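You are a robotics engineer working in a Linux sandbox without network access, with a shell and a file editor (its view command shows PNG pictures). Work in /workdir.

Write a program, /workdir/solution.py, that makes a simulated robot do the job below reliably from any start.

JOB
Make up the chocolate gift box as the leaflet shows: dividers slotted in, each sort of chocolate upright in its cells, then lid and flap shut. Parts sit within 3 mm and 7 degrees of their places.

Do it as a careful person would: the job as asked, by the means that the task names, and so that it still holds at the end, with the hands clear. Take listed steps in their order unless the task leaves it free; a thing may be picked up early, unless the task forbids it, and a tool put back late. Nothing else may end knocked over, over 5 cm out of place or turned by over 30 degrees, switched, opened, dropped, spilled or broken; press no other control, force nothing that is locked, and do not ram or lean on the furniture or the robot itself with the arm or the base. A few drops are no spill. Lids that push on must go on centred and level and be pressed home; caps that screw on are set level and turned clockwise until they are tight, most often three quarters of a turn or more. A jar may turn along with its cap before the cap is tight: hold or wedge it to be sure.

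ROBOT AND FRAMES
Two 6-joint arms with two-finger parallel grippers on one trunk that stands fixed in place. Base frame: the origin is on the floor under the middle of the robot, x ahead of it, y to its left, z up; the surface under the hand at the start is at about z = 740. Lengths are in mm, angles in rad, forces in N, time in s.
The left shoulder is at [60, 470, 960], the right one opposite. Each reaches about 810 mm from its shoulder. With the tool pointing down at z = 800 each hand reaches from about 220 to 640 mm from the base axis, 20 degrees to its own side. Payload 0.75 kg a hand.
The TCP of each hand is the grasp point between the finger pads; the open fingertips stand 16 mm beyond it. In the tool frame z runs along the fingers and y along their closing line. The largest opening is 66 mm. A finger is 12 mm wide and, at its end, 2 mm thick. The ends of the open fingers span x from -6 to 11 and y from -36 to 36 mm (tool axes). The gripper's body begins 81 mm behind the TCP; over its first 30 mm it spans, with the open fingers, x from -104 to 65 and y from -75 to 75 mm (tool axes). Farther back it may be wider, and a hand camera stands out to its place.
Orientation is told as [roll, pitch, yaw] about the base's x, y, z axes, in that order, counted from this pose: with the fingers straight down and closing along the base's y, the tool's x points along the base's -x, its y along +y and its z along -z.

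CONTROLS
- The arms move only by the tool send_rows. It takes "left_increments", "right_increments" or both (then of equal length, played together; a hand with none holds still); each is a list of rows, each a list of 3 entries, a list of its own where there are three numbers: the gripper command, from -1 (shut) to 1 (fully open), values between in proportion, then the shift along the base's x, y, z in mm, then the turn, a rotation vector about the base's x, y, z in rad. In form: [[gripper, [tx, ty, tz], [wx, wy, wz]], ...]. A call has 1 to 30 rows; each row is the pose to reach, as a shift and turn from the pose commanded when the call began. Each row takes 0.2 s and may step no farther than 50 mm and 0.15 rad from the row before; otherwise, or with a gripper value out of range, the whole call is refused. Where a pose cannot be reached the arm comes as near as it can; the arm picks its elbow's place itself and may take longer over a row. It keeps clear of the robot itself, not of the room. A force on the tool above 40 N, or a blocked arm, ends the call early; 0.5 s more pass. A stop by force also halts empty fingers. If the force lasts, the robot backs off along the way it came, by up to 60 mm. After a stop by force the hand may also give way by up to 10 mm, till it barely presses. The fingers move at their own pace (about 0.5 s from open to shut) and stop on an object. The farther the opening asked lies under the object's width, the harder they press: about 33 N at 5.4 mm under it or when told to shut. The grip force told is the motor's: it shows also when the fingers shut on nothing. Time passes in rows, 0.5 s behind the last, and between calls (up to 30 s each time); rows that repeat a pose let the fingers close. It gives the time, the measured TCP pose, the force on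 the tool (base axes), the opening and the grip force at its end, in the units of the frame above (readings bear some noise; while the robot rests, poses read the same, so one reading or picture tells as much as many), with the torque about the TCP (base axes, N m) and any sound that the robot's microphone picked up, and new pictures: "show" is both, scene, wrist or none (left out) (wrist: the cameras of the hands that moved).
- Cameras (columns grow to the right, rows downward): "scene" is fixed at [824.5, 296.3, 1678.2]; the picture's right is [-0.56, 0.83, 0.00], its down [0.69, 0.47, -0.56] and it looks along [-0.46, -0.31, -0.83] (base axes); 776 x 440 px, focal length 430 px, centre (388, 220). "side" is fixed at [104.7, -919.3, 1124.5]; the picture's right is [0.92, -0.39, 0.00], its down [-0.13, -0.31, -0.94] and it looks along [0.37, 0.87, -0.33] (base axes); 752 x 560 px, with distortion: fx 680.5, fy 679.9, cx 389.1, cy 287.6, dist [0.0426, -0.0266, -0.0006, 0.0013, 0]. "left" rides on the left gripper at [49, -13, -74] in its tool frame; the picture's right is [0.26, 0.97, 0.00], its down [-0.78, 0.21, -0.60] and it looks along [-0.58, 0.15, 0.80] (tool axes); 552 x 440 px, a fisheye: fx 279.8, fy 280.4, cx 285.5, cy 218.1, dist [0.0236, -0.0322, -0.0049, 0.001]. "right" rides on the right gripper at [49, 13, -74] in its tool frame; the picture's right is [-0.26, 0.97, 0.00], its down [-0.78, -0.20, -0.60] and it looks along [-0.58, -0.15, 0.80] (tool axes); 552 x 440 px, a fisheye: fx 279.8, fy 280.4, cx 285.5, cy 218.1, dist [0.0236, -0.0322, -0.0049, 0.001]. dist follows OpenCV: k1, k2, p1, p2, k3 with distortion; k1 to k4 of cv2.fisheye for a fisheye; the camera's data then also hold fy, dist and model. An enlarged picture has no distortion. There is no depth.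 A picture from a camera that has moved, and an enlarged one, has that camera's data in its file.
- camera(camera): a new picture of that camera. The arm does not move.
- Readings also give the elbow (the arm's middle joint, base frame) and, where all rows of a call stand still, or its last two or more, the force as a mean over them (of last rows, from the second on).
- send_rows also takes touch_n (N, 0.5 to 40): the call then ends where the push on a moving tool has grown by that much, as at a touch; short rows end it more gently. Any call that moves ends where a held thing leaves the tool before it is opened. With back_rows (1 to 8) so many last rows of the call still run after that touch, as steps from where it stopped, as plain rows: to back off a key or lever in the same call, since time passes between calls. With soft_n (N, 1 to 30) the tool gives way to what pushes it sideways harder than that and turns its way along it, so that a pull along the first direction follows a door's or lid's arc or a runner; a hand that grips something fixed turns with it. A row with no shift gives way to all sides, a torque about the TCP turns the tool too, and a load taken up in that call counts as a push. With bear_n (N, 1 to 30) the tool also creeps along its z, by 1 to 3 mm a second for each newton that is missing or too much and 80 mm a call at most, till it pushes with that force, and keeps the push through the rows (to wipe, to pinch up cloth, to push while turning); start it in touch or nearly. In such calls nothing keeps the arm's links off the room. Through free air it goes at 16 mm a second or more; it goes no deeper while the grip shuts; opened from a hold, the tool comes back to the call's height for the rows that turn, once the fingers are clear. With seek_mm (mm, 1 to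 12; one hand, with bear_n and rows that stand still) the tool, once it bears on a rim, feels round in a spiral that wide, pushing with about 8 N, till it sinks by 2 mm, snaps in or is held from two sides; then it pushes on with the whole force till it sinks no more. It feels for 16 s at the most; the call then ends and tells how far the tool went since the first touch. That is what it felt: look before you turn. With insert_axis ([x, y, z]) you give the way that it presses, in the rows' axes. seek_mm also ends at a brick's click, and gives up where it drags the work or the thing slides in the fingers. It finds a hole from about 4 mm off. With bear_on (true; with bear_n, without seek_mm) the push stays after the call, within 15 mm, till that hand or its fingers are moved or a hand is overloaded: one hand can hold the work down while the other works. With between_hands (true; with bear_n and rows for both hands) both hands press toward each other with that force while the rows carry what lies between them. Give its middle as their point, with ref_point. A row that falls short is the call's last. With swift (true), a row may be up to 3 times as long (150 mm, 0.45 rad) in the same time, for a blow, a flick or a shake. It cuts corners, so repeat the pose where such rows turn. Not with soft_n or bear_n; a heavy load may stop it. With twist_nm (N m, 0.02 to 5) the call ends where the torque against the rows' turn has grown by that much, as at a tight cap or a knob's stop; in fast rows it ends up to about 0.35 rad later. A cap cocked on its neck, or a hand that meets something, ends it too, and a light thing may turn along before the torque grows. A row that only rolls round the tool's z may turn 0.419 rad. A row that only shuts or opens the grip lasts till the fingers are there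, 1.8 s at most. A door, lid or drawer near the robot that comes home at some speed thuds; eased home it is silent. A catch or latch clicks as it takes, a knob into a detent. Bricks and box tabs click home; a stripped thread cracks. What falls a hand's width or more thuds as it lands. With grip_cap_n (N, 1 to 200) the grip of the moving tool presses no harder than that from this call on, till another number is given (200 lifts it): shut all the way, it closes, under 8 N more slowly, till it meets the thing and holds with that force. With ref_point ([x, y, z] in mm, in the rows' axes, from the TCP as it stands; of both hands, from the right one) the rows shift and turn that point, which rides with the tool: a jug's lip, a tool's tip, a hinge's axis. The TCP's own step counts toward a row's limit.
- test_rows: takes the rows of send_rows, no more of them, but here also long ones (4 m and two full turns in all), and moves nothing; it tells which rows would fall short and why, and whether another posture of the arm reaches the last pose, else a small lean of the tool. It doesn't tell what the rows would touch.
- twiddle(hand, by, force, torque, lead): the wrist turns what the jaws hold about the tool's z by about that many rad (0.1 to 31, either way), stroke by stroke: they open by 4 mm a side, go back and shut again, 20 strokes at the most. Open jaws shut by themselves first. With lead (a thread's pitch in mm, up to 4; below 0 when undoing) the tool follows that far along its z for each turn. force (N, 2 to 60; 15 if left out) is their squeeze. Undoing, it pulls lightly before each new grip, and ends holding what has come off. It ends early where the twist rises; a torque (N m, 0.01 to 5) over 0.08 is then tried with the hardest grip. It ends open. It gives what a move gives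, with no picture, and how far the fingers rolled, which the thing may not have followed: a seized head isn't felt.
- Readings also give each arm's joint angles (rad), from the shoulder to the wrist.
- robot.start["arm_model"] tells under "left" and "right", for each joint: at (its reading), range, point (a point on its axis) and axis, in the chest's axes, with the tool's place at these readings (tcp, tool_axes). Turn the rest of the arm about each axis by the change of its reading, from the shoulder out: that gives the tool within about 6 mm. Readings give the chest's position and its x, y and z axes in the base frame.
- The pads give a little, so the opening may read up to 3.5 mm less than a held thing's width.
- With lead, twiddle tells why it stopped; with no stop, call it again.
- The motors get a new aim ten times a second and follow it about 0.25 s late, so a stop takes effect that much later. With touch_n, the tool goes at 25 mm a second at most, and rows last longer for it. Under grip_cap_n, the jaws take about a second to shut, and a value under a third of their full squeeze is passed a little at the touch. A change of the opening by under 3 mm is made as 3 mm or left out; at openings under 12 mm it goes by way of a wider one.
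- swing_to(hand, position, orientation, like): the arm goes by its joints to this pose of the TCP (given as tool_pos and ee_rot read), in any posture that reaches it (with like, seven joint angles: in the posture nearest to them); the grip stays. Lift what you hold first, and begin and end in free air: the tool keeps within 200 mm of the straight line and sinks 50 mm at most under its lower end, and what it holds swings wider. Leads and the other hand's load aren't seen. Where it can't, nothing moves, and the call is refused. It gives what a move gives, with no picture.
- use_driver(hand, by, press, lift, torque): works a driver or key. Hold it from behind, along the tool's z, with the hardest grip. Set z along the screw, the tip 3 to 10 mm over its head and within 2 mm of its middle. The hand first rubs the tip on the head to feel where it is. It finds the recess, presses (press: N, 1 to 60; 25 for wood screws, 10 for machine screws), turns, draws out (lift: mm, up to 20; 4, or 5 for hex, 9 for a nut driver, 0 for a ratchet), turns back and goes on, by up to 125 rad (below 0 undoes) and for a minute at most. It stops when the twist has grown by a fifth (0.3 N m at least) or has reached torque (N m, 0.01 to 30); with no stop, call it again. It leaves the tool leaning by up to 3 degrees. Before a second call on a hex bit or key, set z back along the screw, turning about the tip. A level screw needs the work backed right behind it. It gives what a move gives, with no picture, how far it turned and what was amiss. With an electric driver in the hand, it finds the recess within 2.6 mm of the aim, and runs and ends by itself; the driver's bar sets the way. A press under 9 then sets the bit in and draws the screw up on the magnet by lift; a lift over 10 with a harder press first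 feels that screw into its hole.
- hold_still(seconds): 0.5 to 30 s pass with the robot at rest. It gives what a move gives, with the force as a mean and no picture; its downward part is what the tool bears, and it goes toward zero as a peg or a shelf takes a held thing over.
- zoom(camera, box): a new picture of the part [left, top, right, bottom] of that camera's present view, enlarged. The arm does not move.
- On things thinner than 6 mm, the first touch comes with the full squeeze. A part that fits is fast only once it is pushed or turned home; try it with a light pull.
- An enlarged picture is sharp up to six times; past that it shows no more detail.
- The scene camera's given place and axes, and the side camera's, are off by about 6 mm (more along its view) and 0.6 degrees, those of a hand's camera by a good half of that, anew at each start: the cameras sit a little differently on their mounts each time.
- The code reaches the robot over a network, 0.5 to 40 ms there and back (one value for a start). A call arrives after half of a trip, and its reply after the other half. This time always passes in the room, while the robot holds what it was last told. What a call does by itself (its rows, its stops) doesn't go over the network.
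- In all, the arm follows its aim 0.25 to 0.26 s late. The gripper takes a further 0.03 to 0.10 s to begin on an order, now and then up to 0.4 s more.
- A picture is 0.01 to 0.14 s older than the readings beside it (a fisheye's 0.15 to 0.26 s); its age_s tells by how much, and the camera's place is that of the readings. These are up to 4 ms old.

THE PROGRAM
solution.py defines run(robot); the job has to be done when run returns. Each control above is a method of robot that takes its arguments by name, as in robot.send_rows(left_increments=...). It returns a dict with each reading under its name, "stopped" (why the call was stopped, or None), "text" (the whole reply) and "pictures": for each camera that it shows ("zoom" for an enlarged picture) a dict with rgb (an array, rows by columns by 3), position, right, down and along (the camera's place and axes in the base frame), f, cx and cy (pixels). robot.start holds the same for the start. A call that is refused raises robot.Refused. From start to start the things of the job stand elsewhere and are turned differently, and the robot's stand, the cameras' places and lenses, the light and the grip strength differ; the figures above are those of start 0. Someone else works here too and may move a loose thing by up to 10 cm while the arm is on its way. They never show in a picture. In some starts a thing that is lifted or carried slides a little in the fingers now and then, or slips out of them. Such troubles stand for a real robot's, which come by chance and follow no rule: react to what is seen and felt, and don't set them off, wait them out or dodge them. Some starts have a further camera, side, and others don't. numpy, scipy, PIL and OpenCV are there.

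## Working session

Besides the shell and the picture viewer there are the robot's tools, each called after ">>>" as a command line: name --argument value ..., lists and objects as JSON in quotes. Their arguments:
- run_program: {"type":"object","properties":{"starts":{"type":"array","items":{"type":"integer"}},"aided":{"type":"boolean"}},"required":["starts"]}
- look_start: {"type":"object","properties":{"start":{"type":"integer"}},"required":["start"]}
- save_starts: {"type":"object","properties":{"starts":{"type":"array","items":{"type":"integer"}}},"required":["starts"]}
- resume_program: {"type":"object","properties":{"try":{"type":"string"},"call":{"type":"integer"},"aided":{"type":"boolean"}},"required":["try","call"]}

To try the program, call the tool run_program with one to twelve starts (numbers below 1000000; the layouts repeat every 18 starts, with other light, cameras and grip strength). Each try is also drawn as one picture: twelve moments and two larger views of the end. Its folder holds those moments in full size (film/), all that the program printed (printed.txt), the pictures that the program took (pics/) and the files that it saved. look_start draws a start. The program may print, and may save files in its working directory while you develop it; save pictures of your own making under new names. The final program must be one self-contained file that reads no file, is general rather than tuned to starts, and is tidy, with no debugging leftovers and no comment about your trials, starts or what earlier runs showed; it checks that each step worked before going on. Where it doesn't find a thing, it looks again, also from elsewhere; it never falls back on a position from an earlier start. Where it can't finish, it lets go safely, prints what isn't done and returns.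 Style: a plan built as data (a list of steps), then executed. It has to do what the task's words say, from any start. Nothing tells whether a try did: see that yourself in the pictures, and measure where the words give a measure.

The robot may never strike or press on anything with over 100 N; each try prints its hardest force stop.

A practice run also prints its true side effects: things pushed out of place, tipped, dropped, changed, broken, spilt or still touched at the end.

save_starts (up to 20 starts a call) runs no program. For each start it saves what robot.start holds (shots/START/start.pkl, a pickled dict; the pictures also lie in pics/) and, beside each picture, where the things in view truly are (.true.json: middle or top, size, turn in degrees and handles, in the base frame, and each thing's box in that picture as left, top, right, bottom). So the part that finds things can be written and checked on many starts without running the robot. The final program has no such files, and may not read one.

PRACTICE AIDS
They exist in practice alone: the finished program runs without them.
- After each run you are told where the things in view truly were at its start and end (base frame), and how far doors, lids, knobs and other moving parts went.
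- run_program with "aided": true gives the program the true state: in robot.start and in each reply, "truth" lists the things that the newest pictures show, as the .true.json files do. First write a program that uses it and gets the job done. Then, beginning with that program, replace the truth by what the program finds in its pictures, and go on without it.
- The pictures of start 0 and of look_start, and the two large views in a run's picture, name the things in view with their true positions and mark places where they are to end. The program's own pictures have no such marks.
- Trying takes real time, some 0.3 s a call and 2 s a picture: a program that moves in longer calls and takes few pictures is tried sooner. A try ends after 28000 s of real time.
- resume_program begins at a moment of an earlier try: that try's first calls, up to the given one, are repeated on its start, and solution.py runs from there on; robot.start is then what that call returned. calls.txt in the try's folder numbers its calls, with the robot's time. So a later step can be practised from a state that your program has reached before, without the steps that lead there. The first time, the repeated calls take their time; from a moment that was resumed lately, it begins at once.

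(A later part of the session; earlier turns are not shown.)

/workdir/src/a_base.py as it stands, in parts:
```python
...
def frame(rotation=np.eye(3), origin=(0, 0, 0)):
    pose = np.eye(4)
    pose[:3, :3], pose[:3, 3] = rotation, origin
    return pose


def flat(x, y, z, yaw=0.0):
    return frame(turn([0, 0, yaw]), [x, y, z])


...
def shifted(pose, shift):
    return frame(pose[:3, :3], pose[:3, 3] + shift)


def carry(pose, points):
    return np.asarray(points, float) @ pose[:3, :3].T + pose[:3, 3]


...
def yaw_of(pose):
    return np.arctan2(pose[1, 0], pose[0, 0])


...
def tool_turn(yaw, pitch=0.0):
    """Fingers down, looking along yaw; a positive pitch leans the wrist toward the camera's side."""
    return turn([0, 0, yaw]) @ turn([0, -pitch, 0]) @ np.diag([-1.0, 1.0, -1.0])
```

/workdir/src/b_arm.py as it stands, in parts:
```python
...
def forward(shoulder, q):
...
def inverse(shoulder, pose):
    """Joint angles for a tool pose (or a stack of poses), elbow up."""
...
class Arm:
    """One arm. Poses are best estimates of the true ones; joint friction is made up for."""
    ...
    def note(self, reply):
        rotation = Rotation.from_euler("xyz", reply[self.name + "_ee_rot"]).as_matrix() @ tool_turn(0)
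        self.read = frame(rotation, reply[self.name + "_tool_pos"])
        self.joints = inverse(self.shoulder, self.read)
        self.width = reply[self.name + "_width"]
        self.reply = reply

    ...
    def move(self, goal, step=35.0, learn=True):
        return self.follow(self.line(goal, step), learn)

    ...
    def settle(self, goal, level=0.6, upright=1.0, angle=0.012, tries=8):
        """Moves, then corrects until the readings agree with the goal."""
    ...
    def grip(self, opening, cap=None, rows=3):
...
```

```bash
cd /workdir && ls && cat src/a_base.py src/b_arm.py
```

```text
e1.py
e2.py
e3.py
e4.py
e5.py
e6.py
kin0.pkl
lib0.py
mk.sh
mont.py
pics
runs
shots
solution.py
src
start0
t1.py
t2.py
t3.py
t4.py
t5.py
v
vis0.py
"""Makes up the chocolate gift box: dividers, chocolates, lid and flap.

The arms are soft and their readings are some millimetres and degrees off, so every
fine move is steered by fitting models of the parts to the hand cameras' pictures.
Lengths are in mm, angles in rad, and poses are 4 x 4 matrices.
"""
from dataclasses import dataclass, field
from functools import lru_cache
from itertools import product

import cv2
import numpy as np
from numpy.linalg import inv, norm
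from scipy import ndimage
from scipy.optimize import least_squares
from scipy.spatial.transform import Rotation

TABLE = 740.0
UP = np.array([0.0, 0.0, 1.0])


class Trouble(Exception):
    """A step did not work out; the message says what was seen."""


# ------------------------------------------------------------------ geometry

def turn(vector):
    return cv2.Rodrigues(np.asarray(vector, float))[0]


def turn_of(matrix):
    return Rotation.from_matrix(matrix).as_rotvec()


def frame(rotation=np.eye(3), origin=(0, 0, 0)):
    pose = np.eye(4)
    pose[:3, :3], pose[:3, 3] = rotation, origin
    return pose


def flat(x, y, z, yaw=0.0):
    return frame(turn([0, 0, yaw]), [x, y, z])


def nudge(six):
    return frame(turn(six[3:]), six[:3])


def six_of(pose):
    return np.r_[pose[:3, 3], turn_of(pose[:3, :3])]


def shifted(pose, shift):
    return frame(pose[:3, :3], pose[:3, 3] + shift)


def carry(pose, points):
    return np.asarray(points, float) @ pose[:3, :3].T + pose[:3, 3]


def unit(vector):
    vector = np.asarray(vector, float)
    return vector / np.maximum(norm(vector, axis=-1, keepdims=True), 1e-9)


def yaw_of(pose):
    return np.arctan2(pose[1, 0], pose[0, 0])


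def wrap(angle, period=2 * np.pi):
    return (angle + period / 2) % period - period / 2


def angle_between(a, b):
    return np.arccos(np.clip(unit(a) @ unit(b), -1, 1))


def turn_onto(a, b):
    """The shortest rotation that takes direction a to direction b."""
    axis = np.cross(a, b)
    if norm(axis) < 1e-9:
        axis = np.cross(a, [0.6, 0.8, 0.0])
    return turn(unit(axis) * angle_between(a, b))


def tool_turn(yaw, pitch=0.0):
    """Fingers down, looking along yaw; a positive pitch leans the wrist toward the camera's side."""
    return turn([0, 0, yaw]) @ turn([0, -pitch, 0]) @ np.diag([-1.0, 1.0, -1.0])


# ------------------------------------------------------------------ arms

UPPER_ARM, FOREARM, HAND, ELBOW_SET = 305.9, 299.6, 199.6, 0.1974
FLANGE = np.array([[0.0, 0, 1], [0, 1, 0], [-1, 0, 0]])
JOINT_LOW = np.array([-2.9, -1.2, 0.45, -2.0, 0.25, -2.95])
JOINT_HIGH = np.array([2.9, 1.19, 2.9, 2.0, 2.12, 2.95])
OPEN = 66.0


def forward(shoulder, q):
    waist = turn([0, 0, q[0]])
    upper, fore = q[1] + ELBOW_SET, q[1] + q[2]
    wrist = waist @ [UPPER_ARM * np.sin(upper) + FOREARM * np.sin(fore), 0,
                     UPPER_ARM * np.cos(upper) + FOREARM * np.cos(fore)]
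    rotation = (waist @ turn([0, fore - np.pi / 2, 0]) @ turn([q[3], 0, 0]) @ turn([0, q[4], 0])
                @ turn([q[5], 0, 0]) @ FLANGE)
    return frame(rotation, shoulder + wrist + HAND * rotation[:, 2])


def inverse(shoulder, pose):
    """Joint angles for a tool pose (or a stack of poses), elbow up."""
    w = pose[..., :3, 3] - HAND * pose[..., :3, 2] - shoulder
    waist, level, far = np.arctan2(w[..., 1], w[..., 0]), norm(w[..., :2], axis=-1), norm(w, axis=-1)
    upper = np.arctan2(level, w[..., 2]) - np.arccos(
        np.clip((UPPER_ARM ** 2 + far ** 2 - FOREARM ** 2) / (2 * UPPER_ARM * far), -1, 1))
    bend = np.arccos(np.clip((far ** 2 - UPPER_ARM ** 2 - FOREARM ** 2) / (2 * UPPER_ARM * FOREARM), -1, 1))
    cw, sw, cf, sf = np.cos(waist), np.sin(waist), np.cos(upper + bend), np.sin(upper + bend)
    fore = np.stack([np.stack([cw * sf, sw * sf, cf], -1), np.stack([-sw, cw, 0 * cw], -1),
                     np.stack([-cw * cf, -sw * cf, sf], -1)], -2)
    m = fore @ pose[..., :3, :3] @ FLANGE.T
    return np.stack([waist, upper - ELBOW_SET, bend + ELBOW_SET, np.arctan2(m[..., 1, 0], -m[..., 2, 0]),
                     np.arccos(np.clip(m[..., 0, 0], -1, 1)), np.arctan2(m[..., 0, 1], m[..., 0, 2])], -1)


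class Arm:
    """One arm. Poses are best estimates of the true ones; joint friction is made up for."""

    def __init__(self, robot, name):
        self.robot, self.name = robot, name
        model = robot.start["arm_model"][name]
        self.shoulder = np.add(model["point"][1], robot.start["chest position"])
        self.bias = np.zeros(6)                                 # true joints less read joints
        self.sag = np.array([0, 13, 9, 0, 0, 0]) * 1e-3         # read less commanded, mid-friction
        self.band = np.array([5, 11, 8, 3, 3, 6]) * 1e-3        # half the friction band
        self.last_way = np.zeros(6)
        self.opening, self.cap = OPEN, 200
        self.note(robot.start)
        self.command = self.read
        self.lens = inv(self.read) @ camera_pose(robot.start["pictures"][name])   # camera in the tool
        self.held = None

    def note(self, reply):
        rotation = Rotation.from_euler("xyz", reply[self.name + "_ee_rot"]).as_matrix() @ tool_turn(0)
        self.read = frame(rotation, reply[self.name + "_tool_pos"])
        self.joints = inverse(self.shoulder, self.read)
        self.width = reply[self.name + "_width"]
        self.reply = reply

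    @property
    def pose(self):
        return forward(self.shoulder, self.joints + self.bias)

    def joints_for(self, pose):
        return inverse(self.shoulder, pose) - self.bias

    def slack(self, pose):
        """How far the joints stay from their limits; below zero the pose is out of reach."""
        q = self.joints_for(pose)
        return np.minimum(q - JOINT_LOW, JOINT_HIGH - q).min(-1)

    def play(self, commands, **options):
        """Sends commanded poses as rows; tells whether they all ran."""
        grip = float(np.clip(2 * self.opening / OPEN - 1, -1, 1))
        for first in range(0, len(commands), 30):
            part = commands[first:first + 30]
            rows = [[grip, (p[:3, 3] - self.command[:3, 3]).tolist(),
                     turn_of(p[:3, :3] @ self.command[:3, :3].T).tolist()] for p in part]
            self.note(self.robot.send_rows(**{self.name + "_increments": rows}, **options))
            if self.reply["stopped"]:
                print(f"{self.name} arm stopped: {self.reply['stopped']}")
                self.command = forward(self.shoulder, self.joints - self.sag)
                self.last_way[:] = 0
                return False
            self.command = part[-1]
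        return True

    def follow(self, path, learn=True, still=6e-4):
        """Runs through joint positions, each joint leading by its friction."""
        began, before = self.joints, self.joints
        commands = [self.command]
        way = np.zeros(6)
        for index, q in enumerate(path):
            way = np.where(abs(q - before) > still, np.sign(q - before), way)
            goals = [q - self.sag + way * self.band]
            if index == 0 and len(path) > 1:
                goals.insert(0, before - self.sag + 0.8 * way * self.band)
            for goal in goals:
                commands += subdivide(commands[-1], forward(self.shoulder, goal))
            before = q
        if not self.play(commands[1:]):
            return False
        if learn:
            missed = np.clip(self.joints - path[-1], -0.02, 0.02) * (way != 0)
            reversed_nearby = (way * self.last_way < 0) & (abs(path[-1] - began).max() < 0.1)
            wider = np.clip(self.band - 0.25 * missed * way * reversed_nearby, 0.001, 0.02) - self.band
            self.band += wider
            self.sag += 0.8 * missed + wider * way
            self.last_way = np.where(way != 0, way, self.last_way)
        return True

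    def line(self, goal, step=35.0, start=None):
        """Joint positions along a straight way, with the wrist's roll kept in its range."""
        start = self.pose if start is None else start
        first, last = self.joints_for(start), self.joints_for(goal)
        lean = turn_of(turn_onto(start[:3, 2], goal[:3, 2]))
        shift = goal[:3, 3] - start[:3, 3]
        swing = max(norm(turn_of(goal[:3, :3] @ start[:3, :3].T)), abs(last[5] - first[5]) * 0.8)
        count = int(np.ceil(max(norm(shift) / step, swing / 0.125, 1e-3)))
        shares = np.arange(1, count + 1) / count
        path = self.joints_for(np.array([frame(turn(lean * s) @ start[:3, :3], start[:3, 3] + shift * s)
                                         for s in shares]))
        path[:, 5] = first[5] + (last[5] - first[5]) * shares
        return path

    def move(self, goal, step=35.0, learn=True):
        return self.follow(self.line(goal, step), learn)

    def error(self, goal):
        """Level and upright distance, and angle, from a pose."""
        pose = self.pose
        gap = goal[:3, 3] - pose[:3, 3]
        return norm(gap[:2]), abs(gap[2]), norm(turn_of(goal[:3, :3] @ pose[:3, :3].T))

    def settle(self, goal, level=0.6, upright=1.0, angle=0.012, tries=8):
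        """Moves, then corrects until the readings agree with the goal."""
        for _ in range(tries):
            if (np.array(self.error(goal)) < [level, upright, angle]).all():
                return True
            if not self.move(goal, step=12.0):
                return False
        return bool((np.array(self.error(goal)) < [level, upright, angle]).all())

    def grip(self, opening, cap=None, rows=3):
        self.opening = opening
        options = {}
        if cap is not None and cap != self.cap:
            self.cap, options = cap, {"grip_cap_n": cap}
        rest = forward(self.shoulder, self.joints - self.sag)
        self.play(subdivide(self.command, rest) + [rest] * (rows - 1), **options)


def subdivide(start, goal):
    """Poses from start to goal in steps that a row allows."""
    shift, swing = goal[:3, 3] - start[:3, 3], turn_of(goal[:3, :3] @ start[:3, :3].T)
    count = int(np.ceil(max(norm(shift) / 49, norm(swing) / 0.148, 1e-3)))
    return [frame(turn(swing * k / count) @ start[:3, :3], start[:3, 3] + shift * k / count)
            for k in range(1, count + 1)]


def camera_pose(picture):
    u, _, v = np.linalg.svd(np.stack([picture[axis] for axis in ("right", "down", "along")], 1))
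    return frame(u @ v, picture["position"])
```

```bash
cd /workdir && cat lib0.py vis0.py e6.py mk.sh mont.py
```

```text
import numpy as np, cv2, pickle, time
from scipy.spatial.transform import Rotation as Rot
R0=np.diag([-1.,1.,-1.])
def rpy2R(e): return Rot.from_euler('xyz',e).as_matrix()@R0
def R2rpy(R): return Rot.from_matrix(R@R0).as_euler('xyz')
def rv(v): return Rot.from_rotvec(v).as_matrix()
def logR(R): return Rot.from_matrix(R).as_rotvec()
def fk(m,q,chest=np.array([0,0,960.])):
    R=np.eye(3);t=np.zeros(3)
    for a,p,q0,qq in zip(m['axis'],m['point'],m['at'],q):
        a=np.array(a,float);p=np.array(p,float)
        if np.linalg.norm(a)<.5: continue
        Ri=rv(a/np.linalg.norm(a)*(qq-q0))
        t=t+R@(p-Ri@p);R=R@Ri
    return R@np.array(m['tcp'])+t+chest, R@np.array(m['tool_axes']).T
def pose(r,h): return np.array(r[h+'_tool_pos']),rpy2R(r[h+'_ee_rot'])
def gval(w): return float(np.clip(w/33.-1,-1,1))
class A:
    def __init__(s,robot): s.robot=robot; s.r=robot.start; s.g={'left':1.,'right':1.}; s.log=[]
    def rows(s,h,dp,dr=(0,0,0),g=None,step=40,astep=.12,hold=0,**k):
        if g is not None: s.g[h]=g
        dp=np.array(dp,float);dr=np.array(dr,float)
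        n=max(1,int(np.ceil(max(np.linalg.norm(dp)/step,np.linalg.norm(dr)/astep))))
        if n+hold>30:
            s.rows(h,dp/2,dr/2,step=step,astep=astep,**k); return s.rows(h,dp/2,dr/2,step=step,astep=astep,hold=hold,**k)
        rows=[[s.g[h],(dp*min(1,(i+1)/n)).tolist(),(dr*min(1,(i+1)/n)).tolist()] for i in range(n+hold)]
        s.r=s.robot.send_rows(**{h+'_increments':rows},**k); s.log.append((h,dp,dr,{a:b for a,b in s.r.items() if a!='pictures'}))
        if s.r['stopped']: print('STOPPED',s.r['stopped'])
        return s.r
    def to(s,h,p,R,n=1,**k):
        for i in range(n):
            p0,Rc=pose(s.r,h)
            s.rows(h,np.array(p)-p0,logR(R@Rc.T),**k)
        return s.r
    def say(s,h,tag=''):
        r=s.r; print(tag,r['time'],r[h+'_tool_pos'],r[h+'_ee_rot'],r[h+'_wrist_force'],r[h+'_width'],r[h+'_gripper_force'])
def thing(r,name): return [t for t in r['truth'] if name in t['name']]
def Rz(a): return rv([0,0,a])
def proj(c,P):
    P=np.atleast_2d(P)-c['position']; X=np.stack([P@c['right'],P@c['down'],P@c['along']],-1)
    fy=c.get('fy',c['f'])
    if c.get('model')=='fisheye':
        r=np.hypot(X[:,0],X[:,1]); t=np.arctan2(r,X[:,2]); k=c['dist']
        td=t*(1+k[0]*t**2+k[1]*t**4+k[2]*t**6+k[3]*t**8); x=X[:,:2]*(td/np.maximum(r,1e-9))[:,None]
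    else:
        x=X[:,:2]/X[:,2:]
        if c.get('model')=='radial':
            k=c['dist']; r2=(x**2).sum(1); x=x*(1+k[0]*r2+k[1]*r2**2)[:,None]
    return x*[c['f'],fy]+[c['cx'],c['cy']]
def zoomat(robot,cam,c,P,half):
    u,v=proj(c,P)[0]; H,W=c['rgb'].shape[:2]
    hh=half*H/W if cam in('scene','side') else half
    u=np.clip(u,half,W-half); v=np.clip(v,hh,H-hh)
    return robot.zoom(camera=cam,box=[float(u-half),float(v-hh),float(u+half),float(v+hh)])
L1=np.hypot(300,60);OFF=np.arctan2(60,300);L2=299.6;L3=199.6
def ikk(h,p,R,flip=False):
    sg=1 if h=='left' else -1
    w=np.array(p)-L3*R[:,2]-[60,470*sg,960]
    az=np.arctan2(w[1],w[0]);r=np.hypot(w[0],w[1]);d=np.hypot(r,w[2])
    c=(L1**2+d*d-L2**2)/(2*L1*d);e=(d*d-L1**2-L2**2)/(2*L1*L2)
    a=np.arctan2(r,w[2])-np.arccos(np.clip(c,-1,1));b=np.arccos(np.clip(e,-1,1))
    F=rv([0,0,az])@rv([0,a+b-np.pi/2,0]);M=F.T@R@np.array([[0,0,1],[0,1,0],[-1,0,0.]]).T
    p5=np.arccos(np.clip(M[0,0],-1,1));r4=np.arctan2(M[1,0],-M[2,0]);r6=np.arctan2(M[0,1],M[0,2])
    return np.array([-sg*az,a-OFF,b+OFF,-sg*r4,p5,-sg*r6])
import numpy as np, cv2
from scipy.spatial.transform import Rotation as Rot
from scipy.optimize import least_squares
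from lib0 import rv,logR,Rz,rpy2R,R2rpy,pose,fk
def T(R=np.eye(3),p=(0,0,0)):
    M=np.eye(4);M[:3,:3]=R;M[:3,3]=p;return M
inv=np.linalg.inv
def app(M,P): return np.asarray(P,float)@M[:3,:3].T+M[:3,3]
def camT(c):
    R=np.stack([c['right'],c['down'],c['along']],1); u,_,v=np.linalg.svd(R)
    return T(u@v,c['position'])
def px(c,X): return X[...,:2]/X[...,2:]*c['f']+[c['cx'],c['cy']]
def rays(c,uv):
    d=np.concatenate([(uv-[c['cx'],c['cy']])/c['f'],np.ones(uv.shape[:-1]+(1,))],-1); return d
def cast(boxes,o,d):
    lo,hi=boxes[:,0],boxes[:,1]
    with np.errstate(divide='ignore',invalid='ignore'):
        a=(lo[None]-o)/d[:,None];b=(hi[None]-o)/d[:,None]
    t0=np.minimum(a,b).max(2);t1=np.maximum(a,b).min(2)
    t=np.where((t1>=t0)&(t0>0),t0,np.inf);k=t.argmin(1);tt=t[np.arange(len(t)),k]
    return tt,np.where(np.isfinite(tt),k,-1)
def boxmodel(g):
    L,W,H,t,hl,tl=g
    B=[[[-L,-W,0],[L,-W+t,H]],[[-L,W-t,0],[L,W,H]],[[-L,-W,0],[-L+t,W,H]],[[L-t,-W,0],[L,W,H]]]
    l,w=L-t,W-t
    B+=[[[-l,-w,0],[l,-w+tl,hl]],[[-l,w-tl,0],[l,w,hl]],[[-l,-w,0],[-l+tl,w,hl]],[[l-tl,-w,0],[l,w,hl]],[[-l,-w,0],[l,w,3]]]
    E=[]
    for (x,y,z) in ((L,W,H),(L,W,0),(l,w,H),(l,w,hl)):
        C=np.array([[-x,-y,z],[x,-y,z],[x,y,z],[-x,y,z]])
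        for i in range(4):
            if i==2 and x==L: continue
            E.append((C[i],C[(i+1)%4]))
    for sx in(-1,1):
        for sy in(-1,1): E.append((np.array([sx*L,sy*W,0]),np.array([sx*L,sy*W,H])))
    return np.array(B,float),np.array([1,1,1,1,0,0,0,0,0,0]),np.array(E,float)
def blue(rgb):
    f=cv2.GaussianBlur(rgb.astype(np.float32),(0,0),.7); return (f[...,2]-f[...,0])/(f[...,2]+f[...,0]+12)
def samp(F,uv): 
    s=uv.shape[:-1]; uv=uv.reshape(-1,uv.shape[-2],2).astype(np.float32)
    return cv2.remap(F,uv[...,0],uv[...,1],cv2.INTER_LINEAR,borderMode=cv2.BORDER_REPLICATE).reshape(s)
def fingermask(c,hand,width):
    sg=-1 if hand=='left' else 1
    R=np.array([[-.26*sg,.97,0],[-.78,-.205*sg,-.6],[-.58,-.15*sg,.8]]).T;u,_,v=np.linalg.svd(R);M=inv(T(u@v,[49,13*sg,-74]))
    m=np.zeros(c['rgb'].shape[:2],np.uint8)
    for s in(-1,1):
        V=np.array([[x,s*(width/2+y),z] for (xs,ys,z) in (((-8,13),(-3,6),20),((-30,32),(1,32),-45)) for x in xs for y in ys])
        X=app(M,V);X[:,2]=np.maximum(X[:,2],5)
        cv2.fillConvexPoly(m,cv2.convexHull(px(c,X).astype(np.int32)),1)
    return m
def points(c,M,g,mask,n=30):
    B,mat,E=boxmodel(g)
    s=(np.arange(n)+.5)/n
    idx=np.array([(i,k) for i in range(len(E)) for k in range(n) if np.linalg.norm(E[i,0]-E[i,1])>50 or k%5==2])
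    P=E[idx[:,0],0]+(E[idx[:,0],1]-E[idx[:,0],0])*s[idx[:,1],None]
    Dr=E[idx[:,0],1]-E[idx[:,0],0];Dr/=np.linalg.norm(Dr,axis=1)[:,None]
    X=app(M,P);uv=px(c,X);tn=px(c,app(M,P+Dr*.1))-uv;tn/=np.linalg.norm(tn,axis=1)[:,None];nr=tn[:,::-1]*[1,-1]
    Mi=inv(M);o=Mi[:3,3]
    t,_=cast(B,o,P-o);ok=(t>.995)&(X[:,2]>10)
    a=mat[cast(B,o,rays(c,uv+1.5*nr)@Mi[:3,:3].T)[1]];b=mat[cast(B,o,rays(c,uv-1.5*nr)@Mi[:3,:3].T)[1]]
    H,W=c['rgb'].shape[:2]
    ok&=(a!=b)&(uv>3).all(1)&(uv<[W-4,H-4]).all(1)
    if mask is not None: ok&=samp(mask.astype(np.float32),uv[None])[0]<.1
    nr=nr*np.where(a>b,1,-1)[:,None]
    return P[ok],uv[ok],nr[ok],idx[ok]
def search(F,uv,nr,rng):
    s=np.arange(-rng-2,rng+2.01,.5);pr=samp(F,uv[:,None]+nr[:,None]*s[None,:,None])
    g=pr[:,4:]-pr[:,:-4];s=s[2:-2];k=(g*np.exp(-.5*(s/rng)**2))[:,1:-1].argmax(1)+1;i=np.arange(len(k))
    a,b,cc=g[i,k-1],g[i,k],g[i,k+1];d=np.clip(.5*(a-cc)/np.minimum(a-2*b+cc,-1e-6),-1,1)
    return s[k]+d*.5,b
def dT(x): return T(rv(x[3:]),x[:3])
def fitbox(c,M,g,mask,ranges=(25,14,7,4,3)):
    F=blue(c['rgb'])
    for rng in ranges:
        P,uv,nr,idx=points(c,M,g,mask);d,st=search(F,uv,nr,rng);ok=st>.12
        q=uv+nr*d[:,None];P,q,nr,idx=P[ok],q[ok],nr[ok],idx[ok]
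        res=lambda x:np.r_[((px(c,app(M@dT(x),P))-q)*nr).sum(1),x[:3]*.03,x[3:]*5]
        r=least_squares(res,np.zeros(6),loss='cauchy',f_scale=max(.4,rng/8),x_scale=[1,1,1,.01,.01,.01]);M=M@dT(r.x)
    return M,r.fun[:-6],(idx,q,nr)
def coarse(c,M,g,mask):
    B,mat,E=boxmodel(g);F=(blue(c['rgb'])>.42).astype(np.float32)
    F=cv2.resize(F,None,fx=.25,fy=.25,interpolation=cv2.INTER_AREA);F=cv2.GaussianBlur(F,(0,0),1)
    H,W=F.shape;uv=np.stack(np.meshgrid(np.arange(W),np.arange(H)),-1).reshape(-1,2)*4+1.5;Mi=inv(M)
    k=cast(B,Mi[:3,3],rays(c,uv)@Mi[:3,:3].T)[1];I=np.where(k<0,0,mat[k]*1.2-.2).reshape(H,W).astype(np.float32)
    r=cv2.matchTemplate(cv2.copyMakeBorder(F,20,20,20,20,0),I,cv2.TM_CCORR);d=(np.array(cv2.minMaxLoc(r)[3])-20)*4
    u=px(c,app(M,[0,0,30]));a=rays(c,u);b=rays(c,u+d);a/=np.linalg.norm(a);b/=np.linalg.norm(b)
    return T(rv(np.cross(a,b)))@M
def draw(c,M,g,mask=None):
    im=c['rgb'][:,:,::-1].copy()
    for u in points(c,M,g,mask)[1]: cv2.circle(im,tuple(int(round(x)) for x in u),1,(0,0,255),-1)
    return im

import pickle
def run(robot):
    np.set_printoptions(precision=0,suppress=True,linewidth=170)
    L,R=Arm(robot,'left'),Arm(robot,'right')
    R.move(frame(tool_turn(0),[350,-400,1000]))
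    def say(tag):
        print(tag,L.reply['time'],'q',L.joints*100,'q-cmd',(L.joints-inverse(L.shoulder,L.command))*1000,[l for l in L.reply['text'].split('\n') if not l.startswith(('left_','right_','chest','time'))])
    say('start')
    for P,yaw in (([330,250,850],-1.5),([400,60,1000],1.5),([480,150,980],-2.8)):
        G=frame(tool_turn(yaw,0.1),P)
        path=L.line(shifted(G,[0,0,60]))
        for k in range(0,len(path),12):
            L.follow(path[k:k+12],learn=False); say('seg')
        L.move(G,learn=False); say('down')
        L.move(frame(G[:3,:3],[P[0],P[1],1040]),learn=False); say('up')
#!/bin/bash
cat "$@" > /workdir/solution.py
import sys,cv2,numpy as np
def mont(files,out,cols=2,w=None,label=True):
    ims=[cv2.imread(f) if isinstance(f,str) else f for f in files]
    if w: ims=[cv2.resize(i,(w,int(i.shape[0]*w/i.shape[1])),interpolation=cv2.INTER_AREA if i.shape[1]>w else cv2.INTER_CUBIC) for i in ims]
    W=max(i.shape[1] for i in ims)
    rows=[]
    for k in range(0,len(ims),cols):
        H=max(i.shape[0] for i in ims[k:k+cols])
        row=np.zeros((H,W*cols,3),np.uint8)
        for j,i in enumerate(ims[k:k+cols]):
            i=i.copy()
            if label and isinstance(files[k+j],str): cv2.putText(i,files[k+j].split('/')[-1][:-4],(4,16),0,.5,(0,255,255),1)
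            row[:i.shape[0],j*W:j*W+i.shape[1]]=i
        rows.append(row)
    cv2.imwrite(out,np.vstack(rows))
if __name__=='__main__':
    mont(sys.argv[4:],sys.argv[1],int(sys.argv[2]),int(sys.argv[3]) or None)
```

View /workdir/start0/pics/000_scene.png

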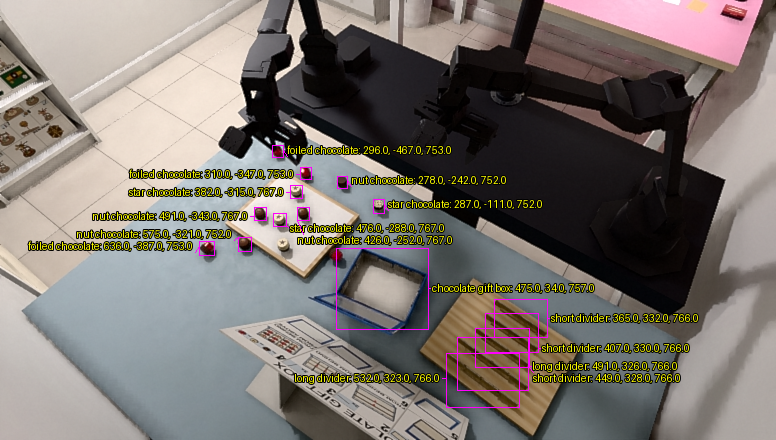

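```bash
cd /workdir && python3 - <<'E'
import json,glob
for s in range(18):
    T=[]
    for f in glob.glob(f'shots/{s}/pics/*.true.json'):
        j=json.load(open(f))
        T+=j if isinstance(j,list) else j.get('things',[])
    b=[t for t in T if 'box' in t['name']][0]
    ch={tuple(t['centre']):t for t in T if 'chocolate' in t['name'] and 'box' not in t['name']}
    dv={tuple(t['centre']):t for t in T if 'divider' in t['name']}
    print(s,'box',b['centre'][:2],b['yaw'],'| tilts',sorted(t['tilt'] for t in ch.values() if t['tilt']>5),'n',len(ch),'| div',[ (k[0],k[1]) for k in sorted(dv)][::4],list(dv.values())[0]['yaw'])
print(b)
E
python3 mont.py v/all.png 3 600 $(for s in 1 2 4 5 7 8 10 11 13; do echo shots/$s/pics/000_scene.png; done)
```

```text
0 box [475.0, 34.0] -80.0 | tilts [90, 90, 180, 180] n 10 | div [(365.0, 332.0), (532.0, 323.0)] -93.0
1 box [395.0, 68.0] 39.0 | tilts [90, 90] n 10 | div [(321.0, 326.0), (489.0, 336.0)] -87.0
2 box [465.0, 182.0] -119.0 | tilts [96, 180] n 10 | div [(363.0, 462.0), (530.0, 445.0)] -96.0
3 box [481.0, 5.0] 111.0 | tilts [90, 96] n 10 | div [(426.0, 272.0), (594.0, 266.0)] -92.0
4 box [446.0, 55.0] -23.0 | tilts [] n 10 | div [(416.0, 405.0), (578.0, 360.0)] -106.0
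5 box [409.0, 64.0] 6.0 | tilts [90, 90, 96, 180] n 10 | div [(373.0, 344.0), (536.0, 306.0)] -103.0
6 box [401.0, 5.0] -65.0 | tilts [90, 90] n 10 | div [(315.0, 270.0), (482.0, 292.0)] -83.0
7 box [411.0, 27.0] -92.0 | tilts [90, 90, 180] n 10 | div [(386.0, 267.0), (539.0, 335.0)] -66.0
8 box [402.0, 124.0] 48.0 | tilts [90, 96] n 10 | div [(361.0, 429.0), (529.0, 446.0)] -84.0
9 box [515.0, 105.0] 83.0 | tilts [90, 180] n 10 | div [(415.0, 433.0), (582.0, 415.0)] -96.0
10 box [432.0, 30.0] 27.0 | tilts [90, 90] n 10 | div [(375.0, 339.0), (543.0, 342.0)] -89.0
11 box [411.0, 86.0] 77.0 | tilts [90, 90, 180] n 10 | div [(375.0, 360.0), (542.0, 342.0)] -96.0
12 box [407.0, 43.0] 33.0 | tilts [90, 90, 90, 96, 96] n 10 | div [(377.0, 357.0), (542.0, 330.0)] -99.0
13 box [368.0, 20.0] -40.0 | tilts [90, 90, 96] n 10 | div [(327.0, 307.0), (494.0, 324.0)] -84.0
14 box [423.0, 37.0] -113.0 | tilts [90, 96] n 10 | div [(373.0, 315.0), (541.0, 303.0)] -94.0
15 box [398.0, 46.0] -166.0 | tilts [90, 180] n 10 | div [(317.0, 339.0), (485.0, 337.0)] -91.0
16 box [394.0, 142.0] 110.0 | tilts [90, 90, 96, 96] n 10 | div [(371.0, 401.0), (537.0, 427.0)] -81.0
17 box [384.0, 78.0] -71.0 | tilts [96, 180, 180] n 10 | div [(325.0, 384.0), (490.0, 353.0)] -100.0
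{'name': 'chocolate gift box', 'centre': [384.0, 78.0, 757.0], 'size': [174.0, 133.0, 35.0], 'yaw': -71.0, 'tilt': 0, 'foot_top_z': [740.0, 775.0], 'box': [313, 288, 428, 359]}
```

View /workdir/v/all.png

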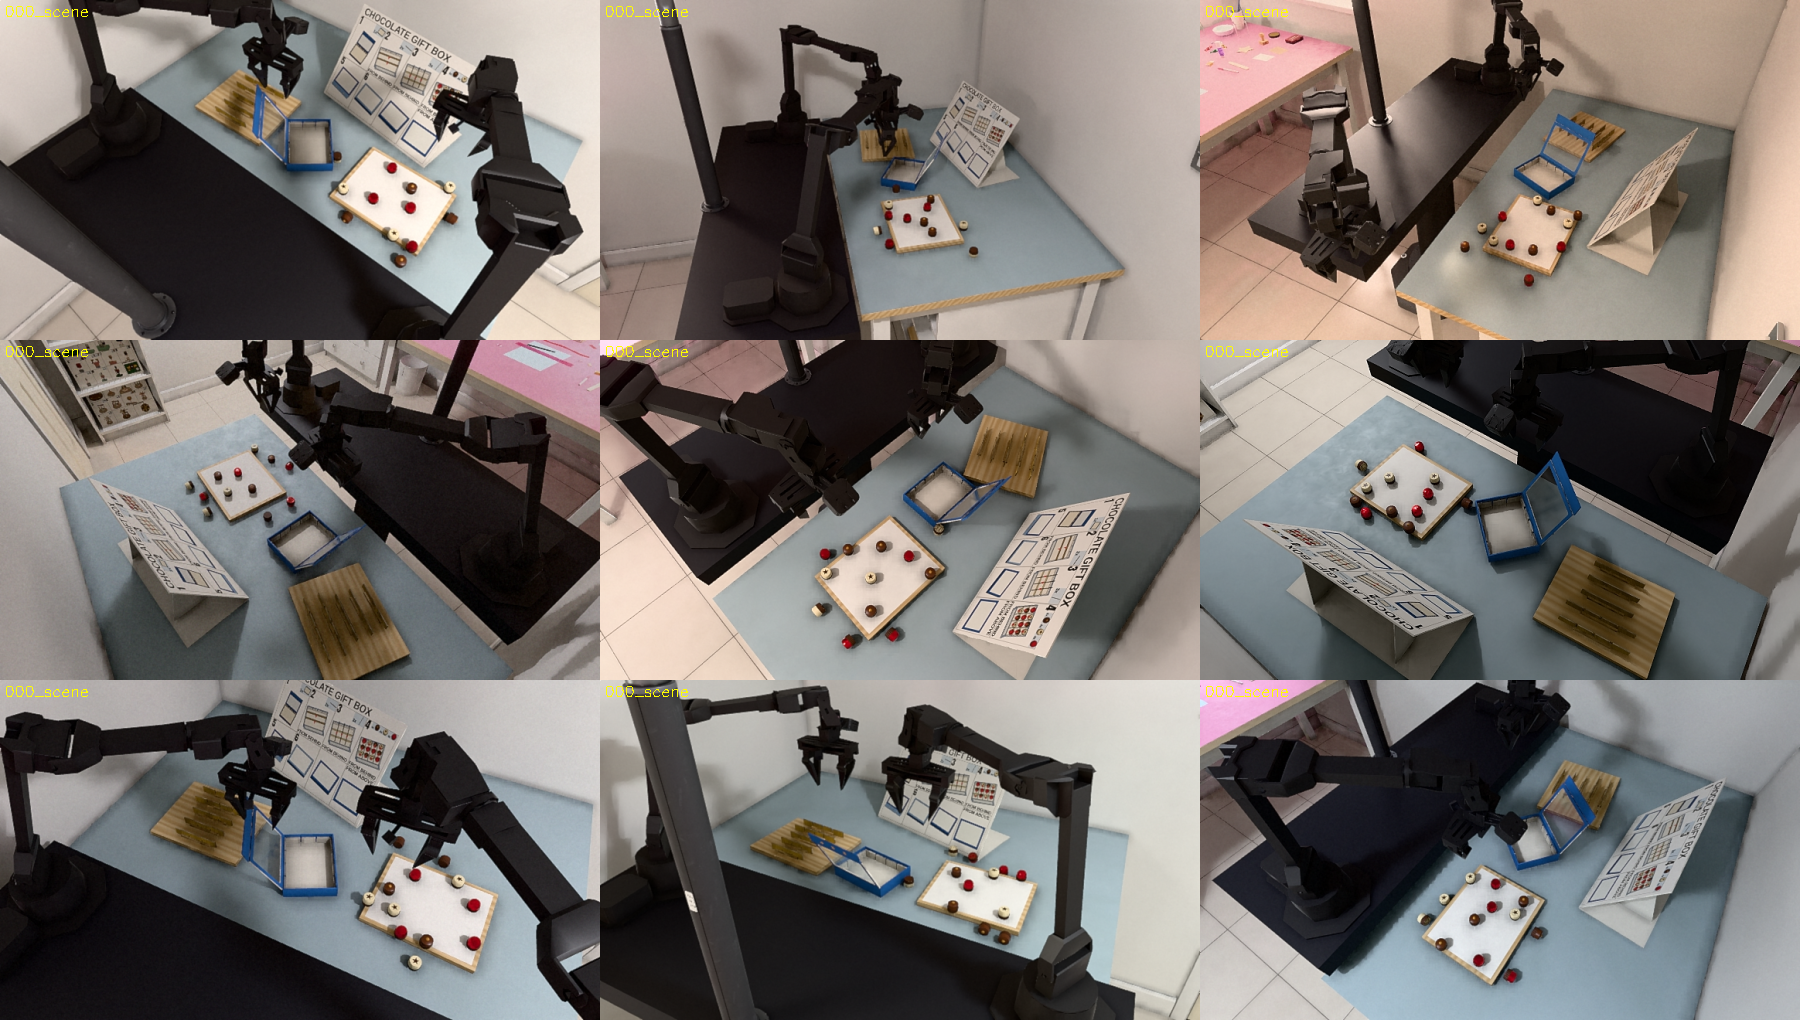

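```bash
cd /workdir && python3 - <<'E'
s=open('src/b_arm.py').read()
s=s.replace('''        self.command = self.read
''','''        self.command, self.adrift = self.read, True             # adrift: the command is only guessed
''')
s=s.replace('''            if self.reply["stopped"]:
                print(f"{self.name} arm stopped: {self.reply['stopped']}")
                self.command = forward(self.shoulder, self.joints - self.sag)
                self.last_way[:] = 0
                return False
            self.command = part[-1]
        return True
''','''            if self.reply["stopped"] or "out of reach" in self.reply["text"]:
                print(f"{self.name} arm stopped: {self.reply['stopped'] or 'out of reach'}")
                self.command, self.adrift = forward(self.shoulder, self.joints - self.sag), True
                self.last_way[:] = 0
                return False
            self.command = part[-1]
        return True

    def anchor(self):
        """In free air, sets the robot's own command to a known pose."""
        if self.adrift:
            pose = forward(self.shoulder, self.joints - self.sag)
            angles = Rotation.from_matrix(pose[:3, :3] @ tool_turn(0)).as_euler("xyz")
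            self.note(self.robot.swing_to(hand=self.name, position=pose[:3, 3].tolist(), orientation=angles.tolist(),
                                          like=list(self.reply[self.name + "_joint angles"]) + [0.0]))
            self.command, self.adrift = pose, False
''')
s=s.replace('''        for first in range(0, len(commands), 30):
            part = commands[first:first + 30]
''','''        for first in range(0, len(commands), 18):
            part = commands[first:first + 18]
''')
open('src/b_arm.py','w').write(s)
E
cat > dev.py <<'E'


import pickle
np.set_printoptions(precision=1,suppress=True,linewidth=170)
def things(r,name): return [t for t in r['truth'] if name in t['name']]
def boxpose(r):
    t=things(r,'box')[0]; return flat(t['centre'][0],t['centre'][1],740,np.radians(t['yaw']))
def say(a,tag=''):
    r=a.reply;n=a.name
    print(tag,r['time'],np.array(r[n+'_tool_pos']),'F',np.array(r[n+'_wrist_force']),'w',r[n+'_width'],r[n+'_gripper_force'],[l for l in r['text'].split('\n') if not l.startswith(('left_','right_','chest','time','pict'))])
def project_any(c,P):
    P=np.atleast_2d(P)-c['position']; X=np.stack([P@c['right'],P@c['down'],P@c['along']],-1)
    if c.get('model')=='fisheye':
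        r=np.hypot(X[:,0],X[:,1]); t=np.arctan2(r,X[:,2]); x=X[:,:2]*(t/np.maximum(r,1e-9))[:,None]
    else: x=X[:,:2]/X[:,2:]
    return x*c['f']+[c['cx'],c['cy']]
def zoomat(robot,cam,P,half):
    c=robot.start['pictures'][cam]
    u,v=project_any(c,P)[0]; H,W=c['rgb'].shape[:2]
    hh=half*H/W
    u=np.clip(u,half,W-half); v=np.clip(v,hh,H-hh)
    return robot.zoom(camera=cam,box=[float(u-half),float(v-hh),float(u+half),float(v+hh)])
E
cat > e7.py <<'E'
def run(robot):
    L,R=Arm(robot,'left'),Arm(robot,'right')
    print(robot.start['left_joint angles'])
    L.anchor();R.anchor()
    print((L.joints-inverse(L.shoulder,L.command))*1000)
    R.move(frame(tool_turn(0),[350,-400,980]))
    B=boxpose(robot.start); yaw=yaw_of(B)
    G=frame(tool_turn(yaw+np.pi/2),carry(B,[-84,0,36]))
    L.move(shifted(G,[0,0,180])); L.grip(30); L.move(shifted(G,[0,0,40]));L.settle(shifted(G,[0,0,40]));say(L,'above')
    L.move(G,step=10);L.settle(G);say(L,'at')
    zoomat(robot,'side',B[:3,3],130)
    L.grip(0,cap=12,rows=7);say(L,'grip')
    zoomat(robot,'side',B[:3,3],130)
    B2=flat(360,20,740,-np.pi/2)
    G2=B2@inv(B)@G
    L.move(shifted(G,[0,0,8]),step=10);say(L,'lift')
    r=zoomat(robot,'side',B[:3,3],130);print(things(r,'box'))
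    L.move(shifted(G2,[0,0,8]),step=15);say(L,'moved')
    r=zoomat(robot,'side',B2[:3,3],130);print(things(r,'box'))
    L.move(G2,step=10);L.grip(30);L.move(shifted(G2,[0,0,180]));say(L,'up')
    r=zoomat(robot,'side',B2[:3,3],130);print(things(r,'box'))
E
./mk.sh src/a_base.py src/b_arm.py dev.py e7.py
```

```text
(no output)
```

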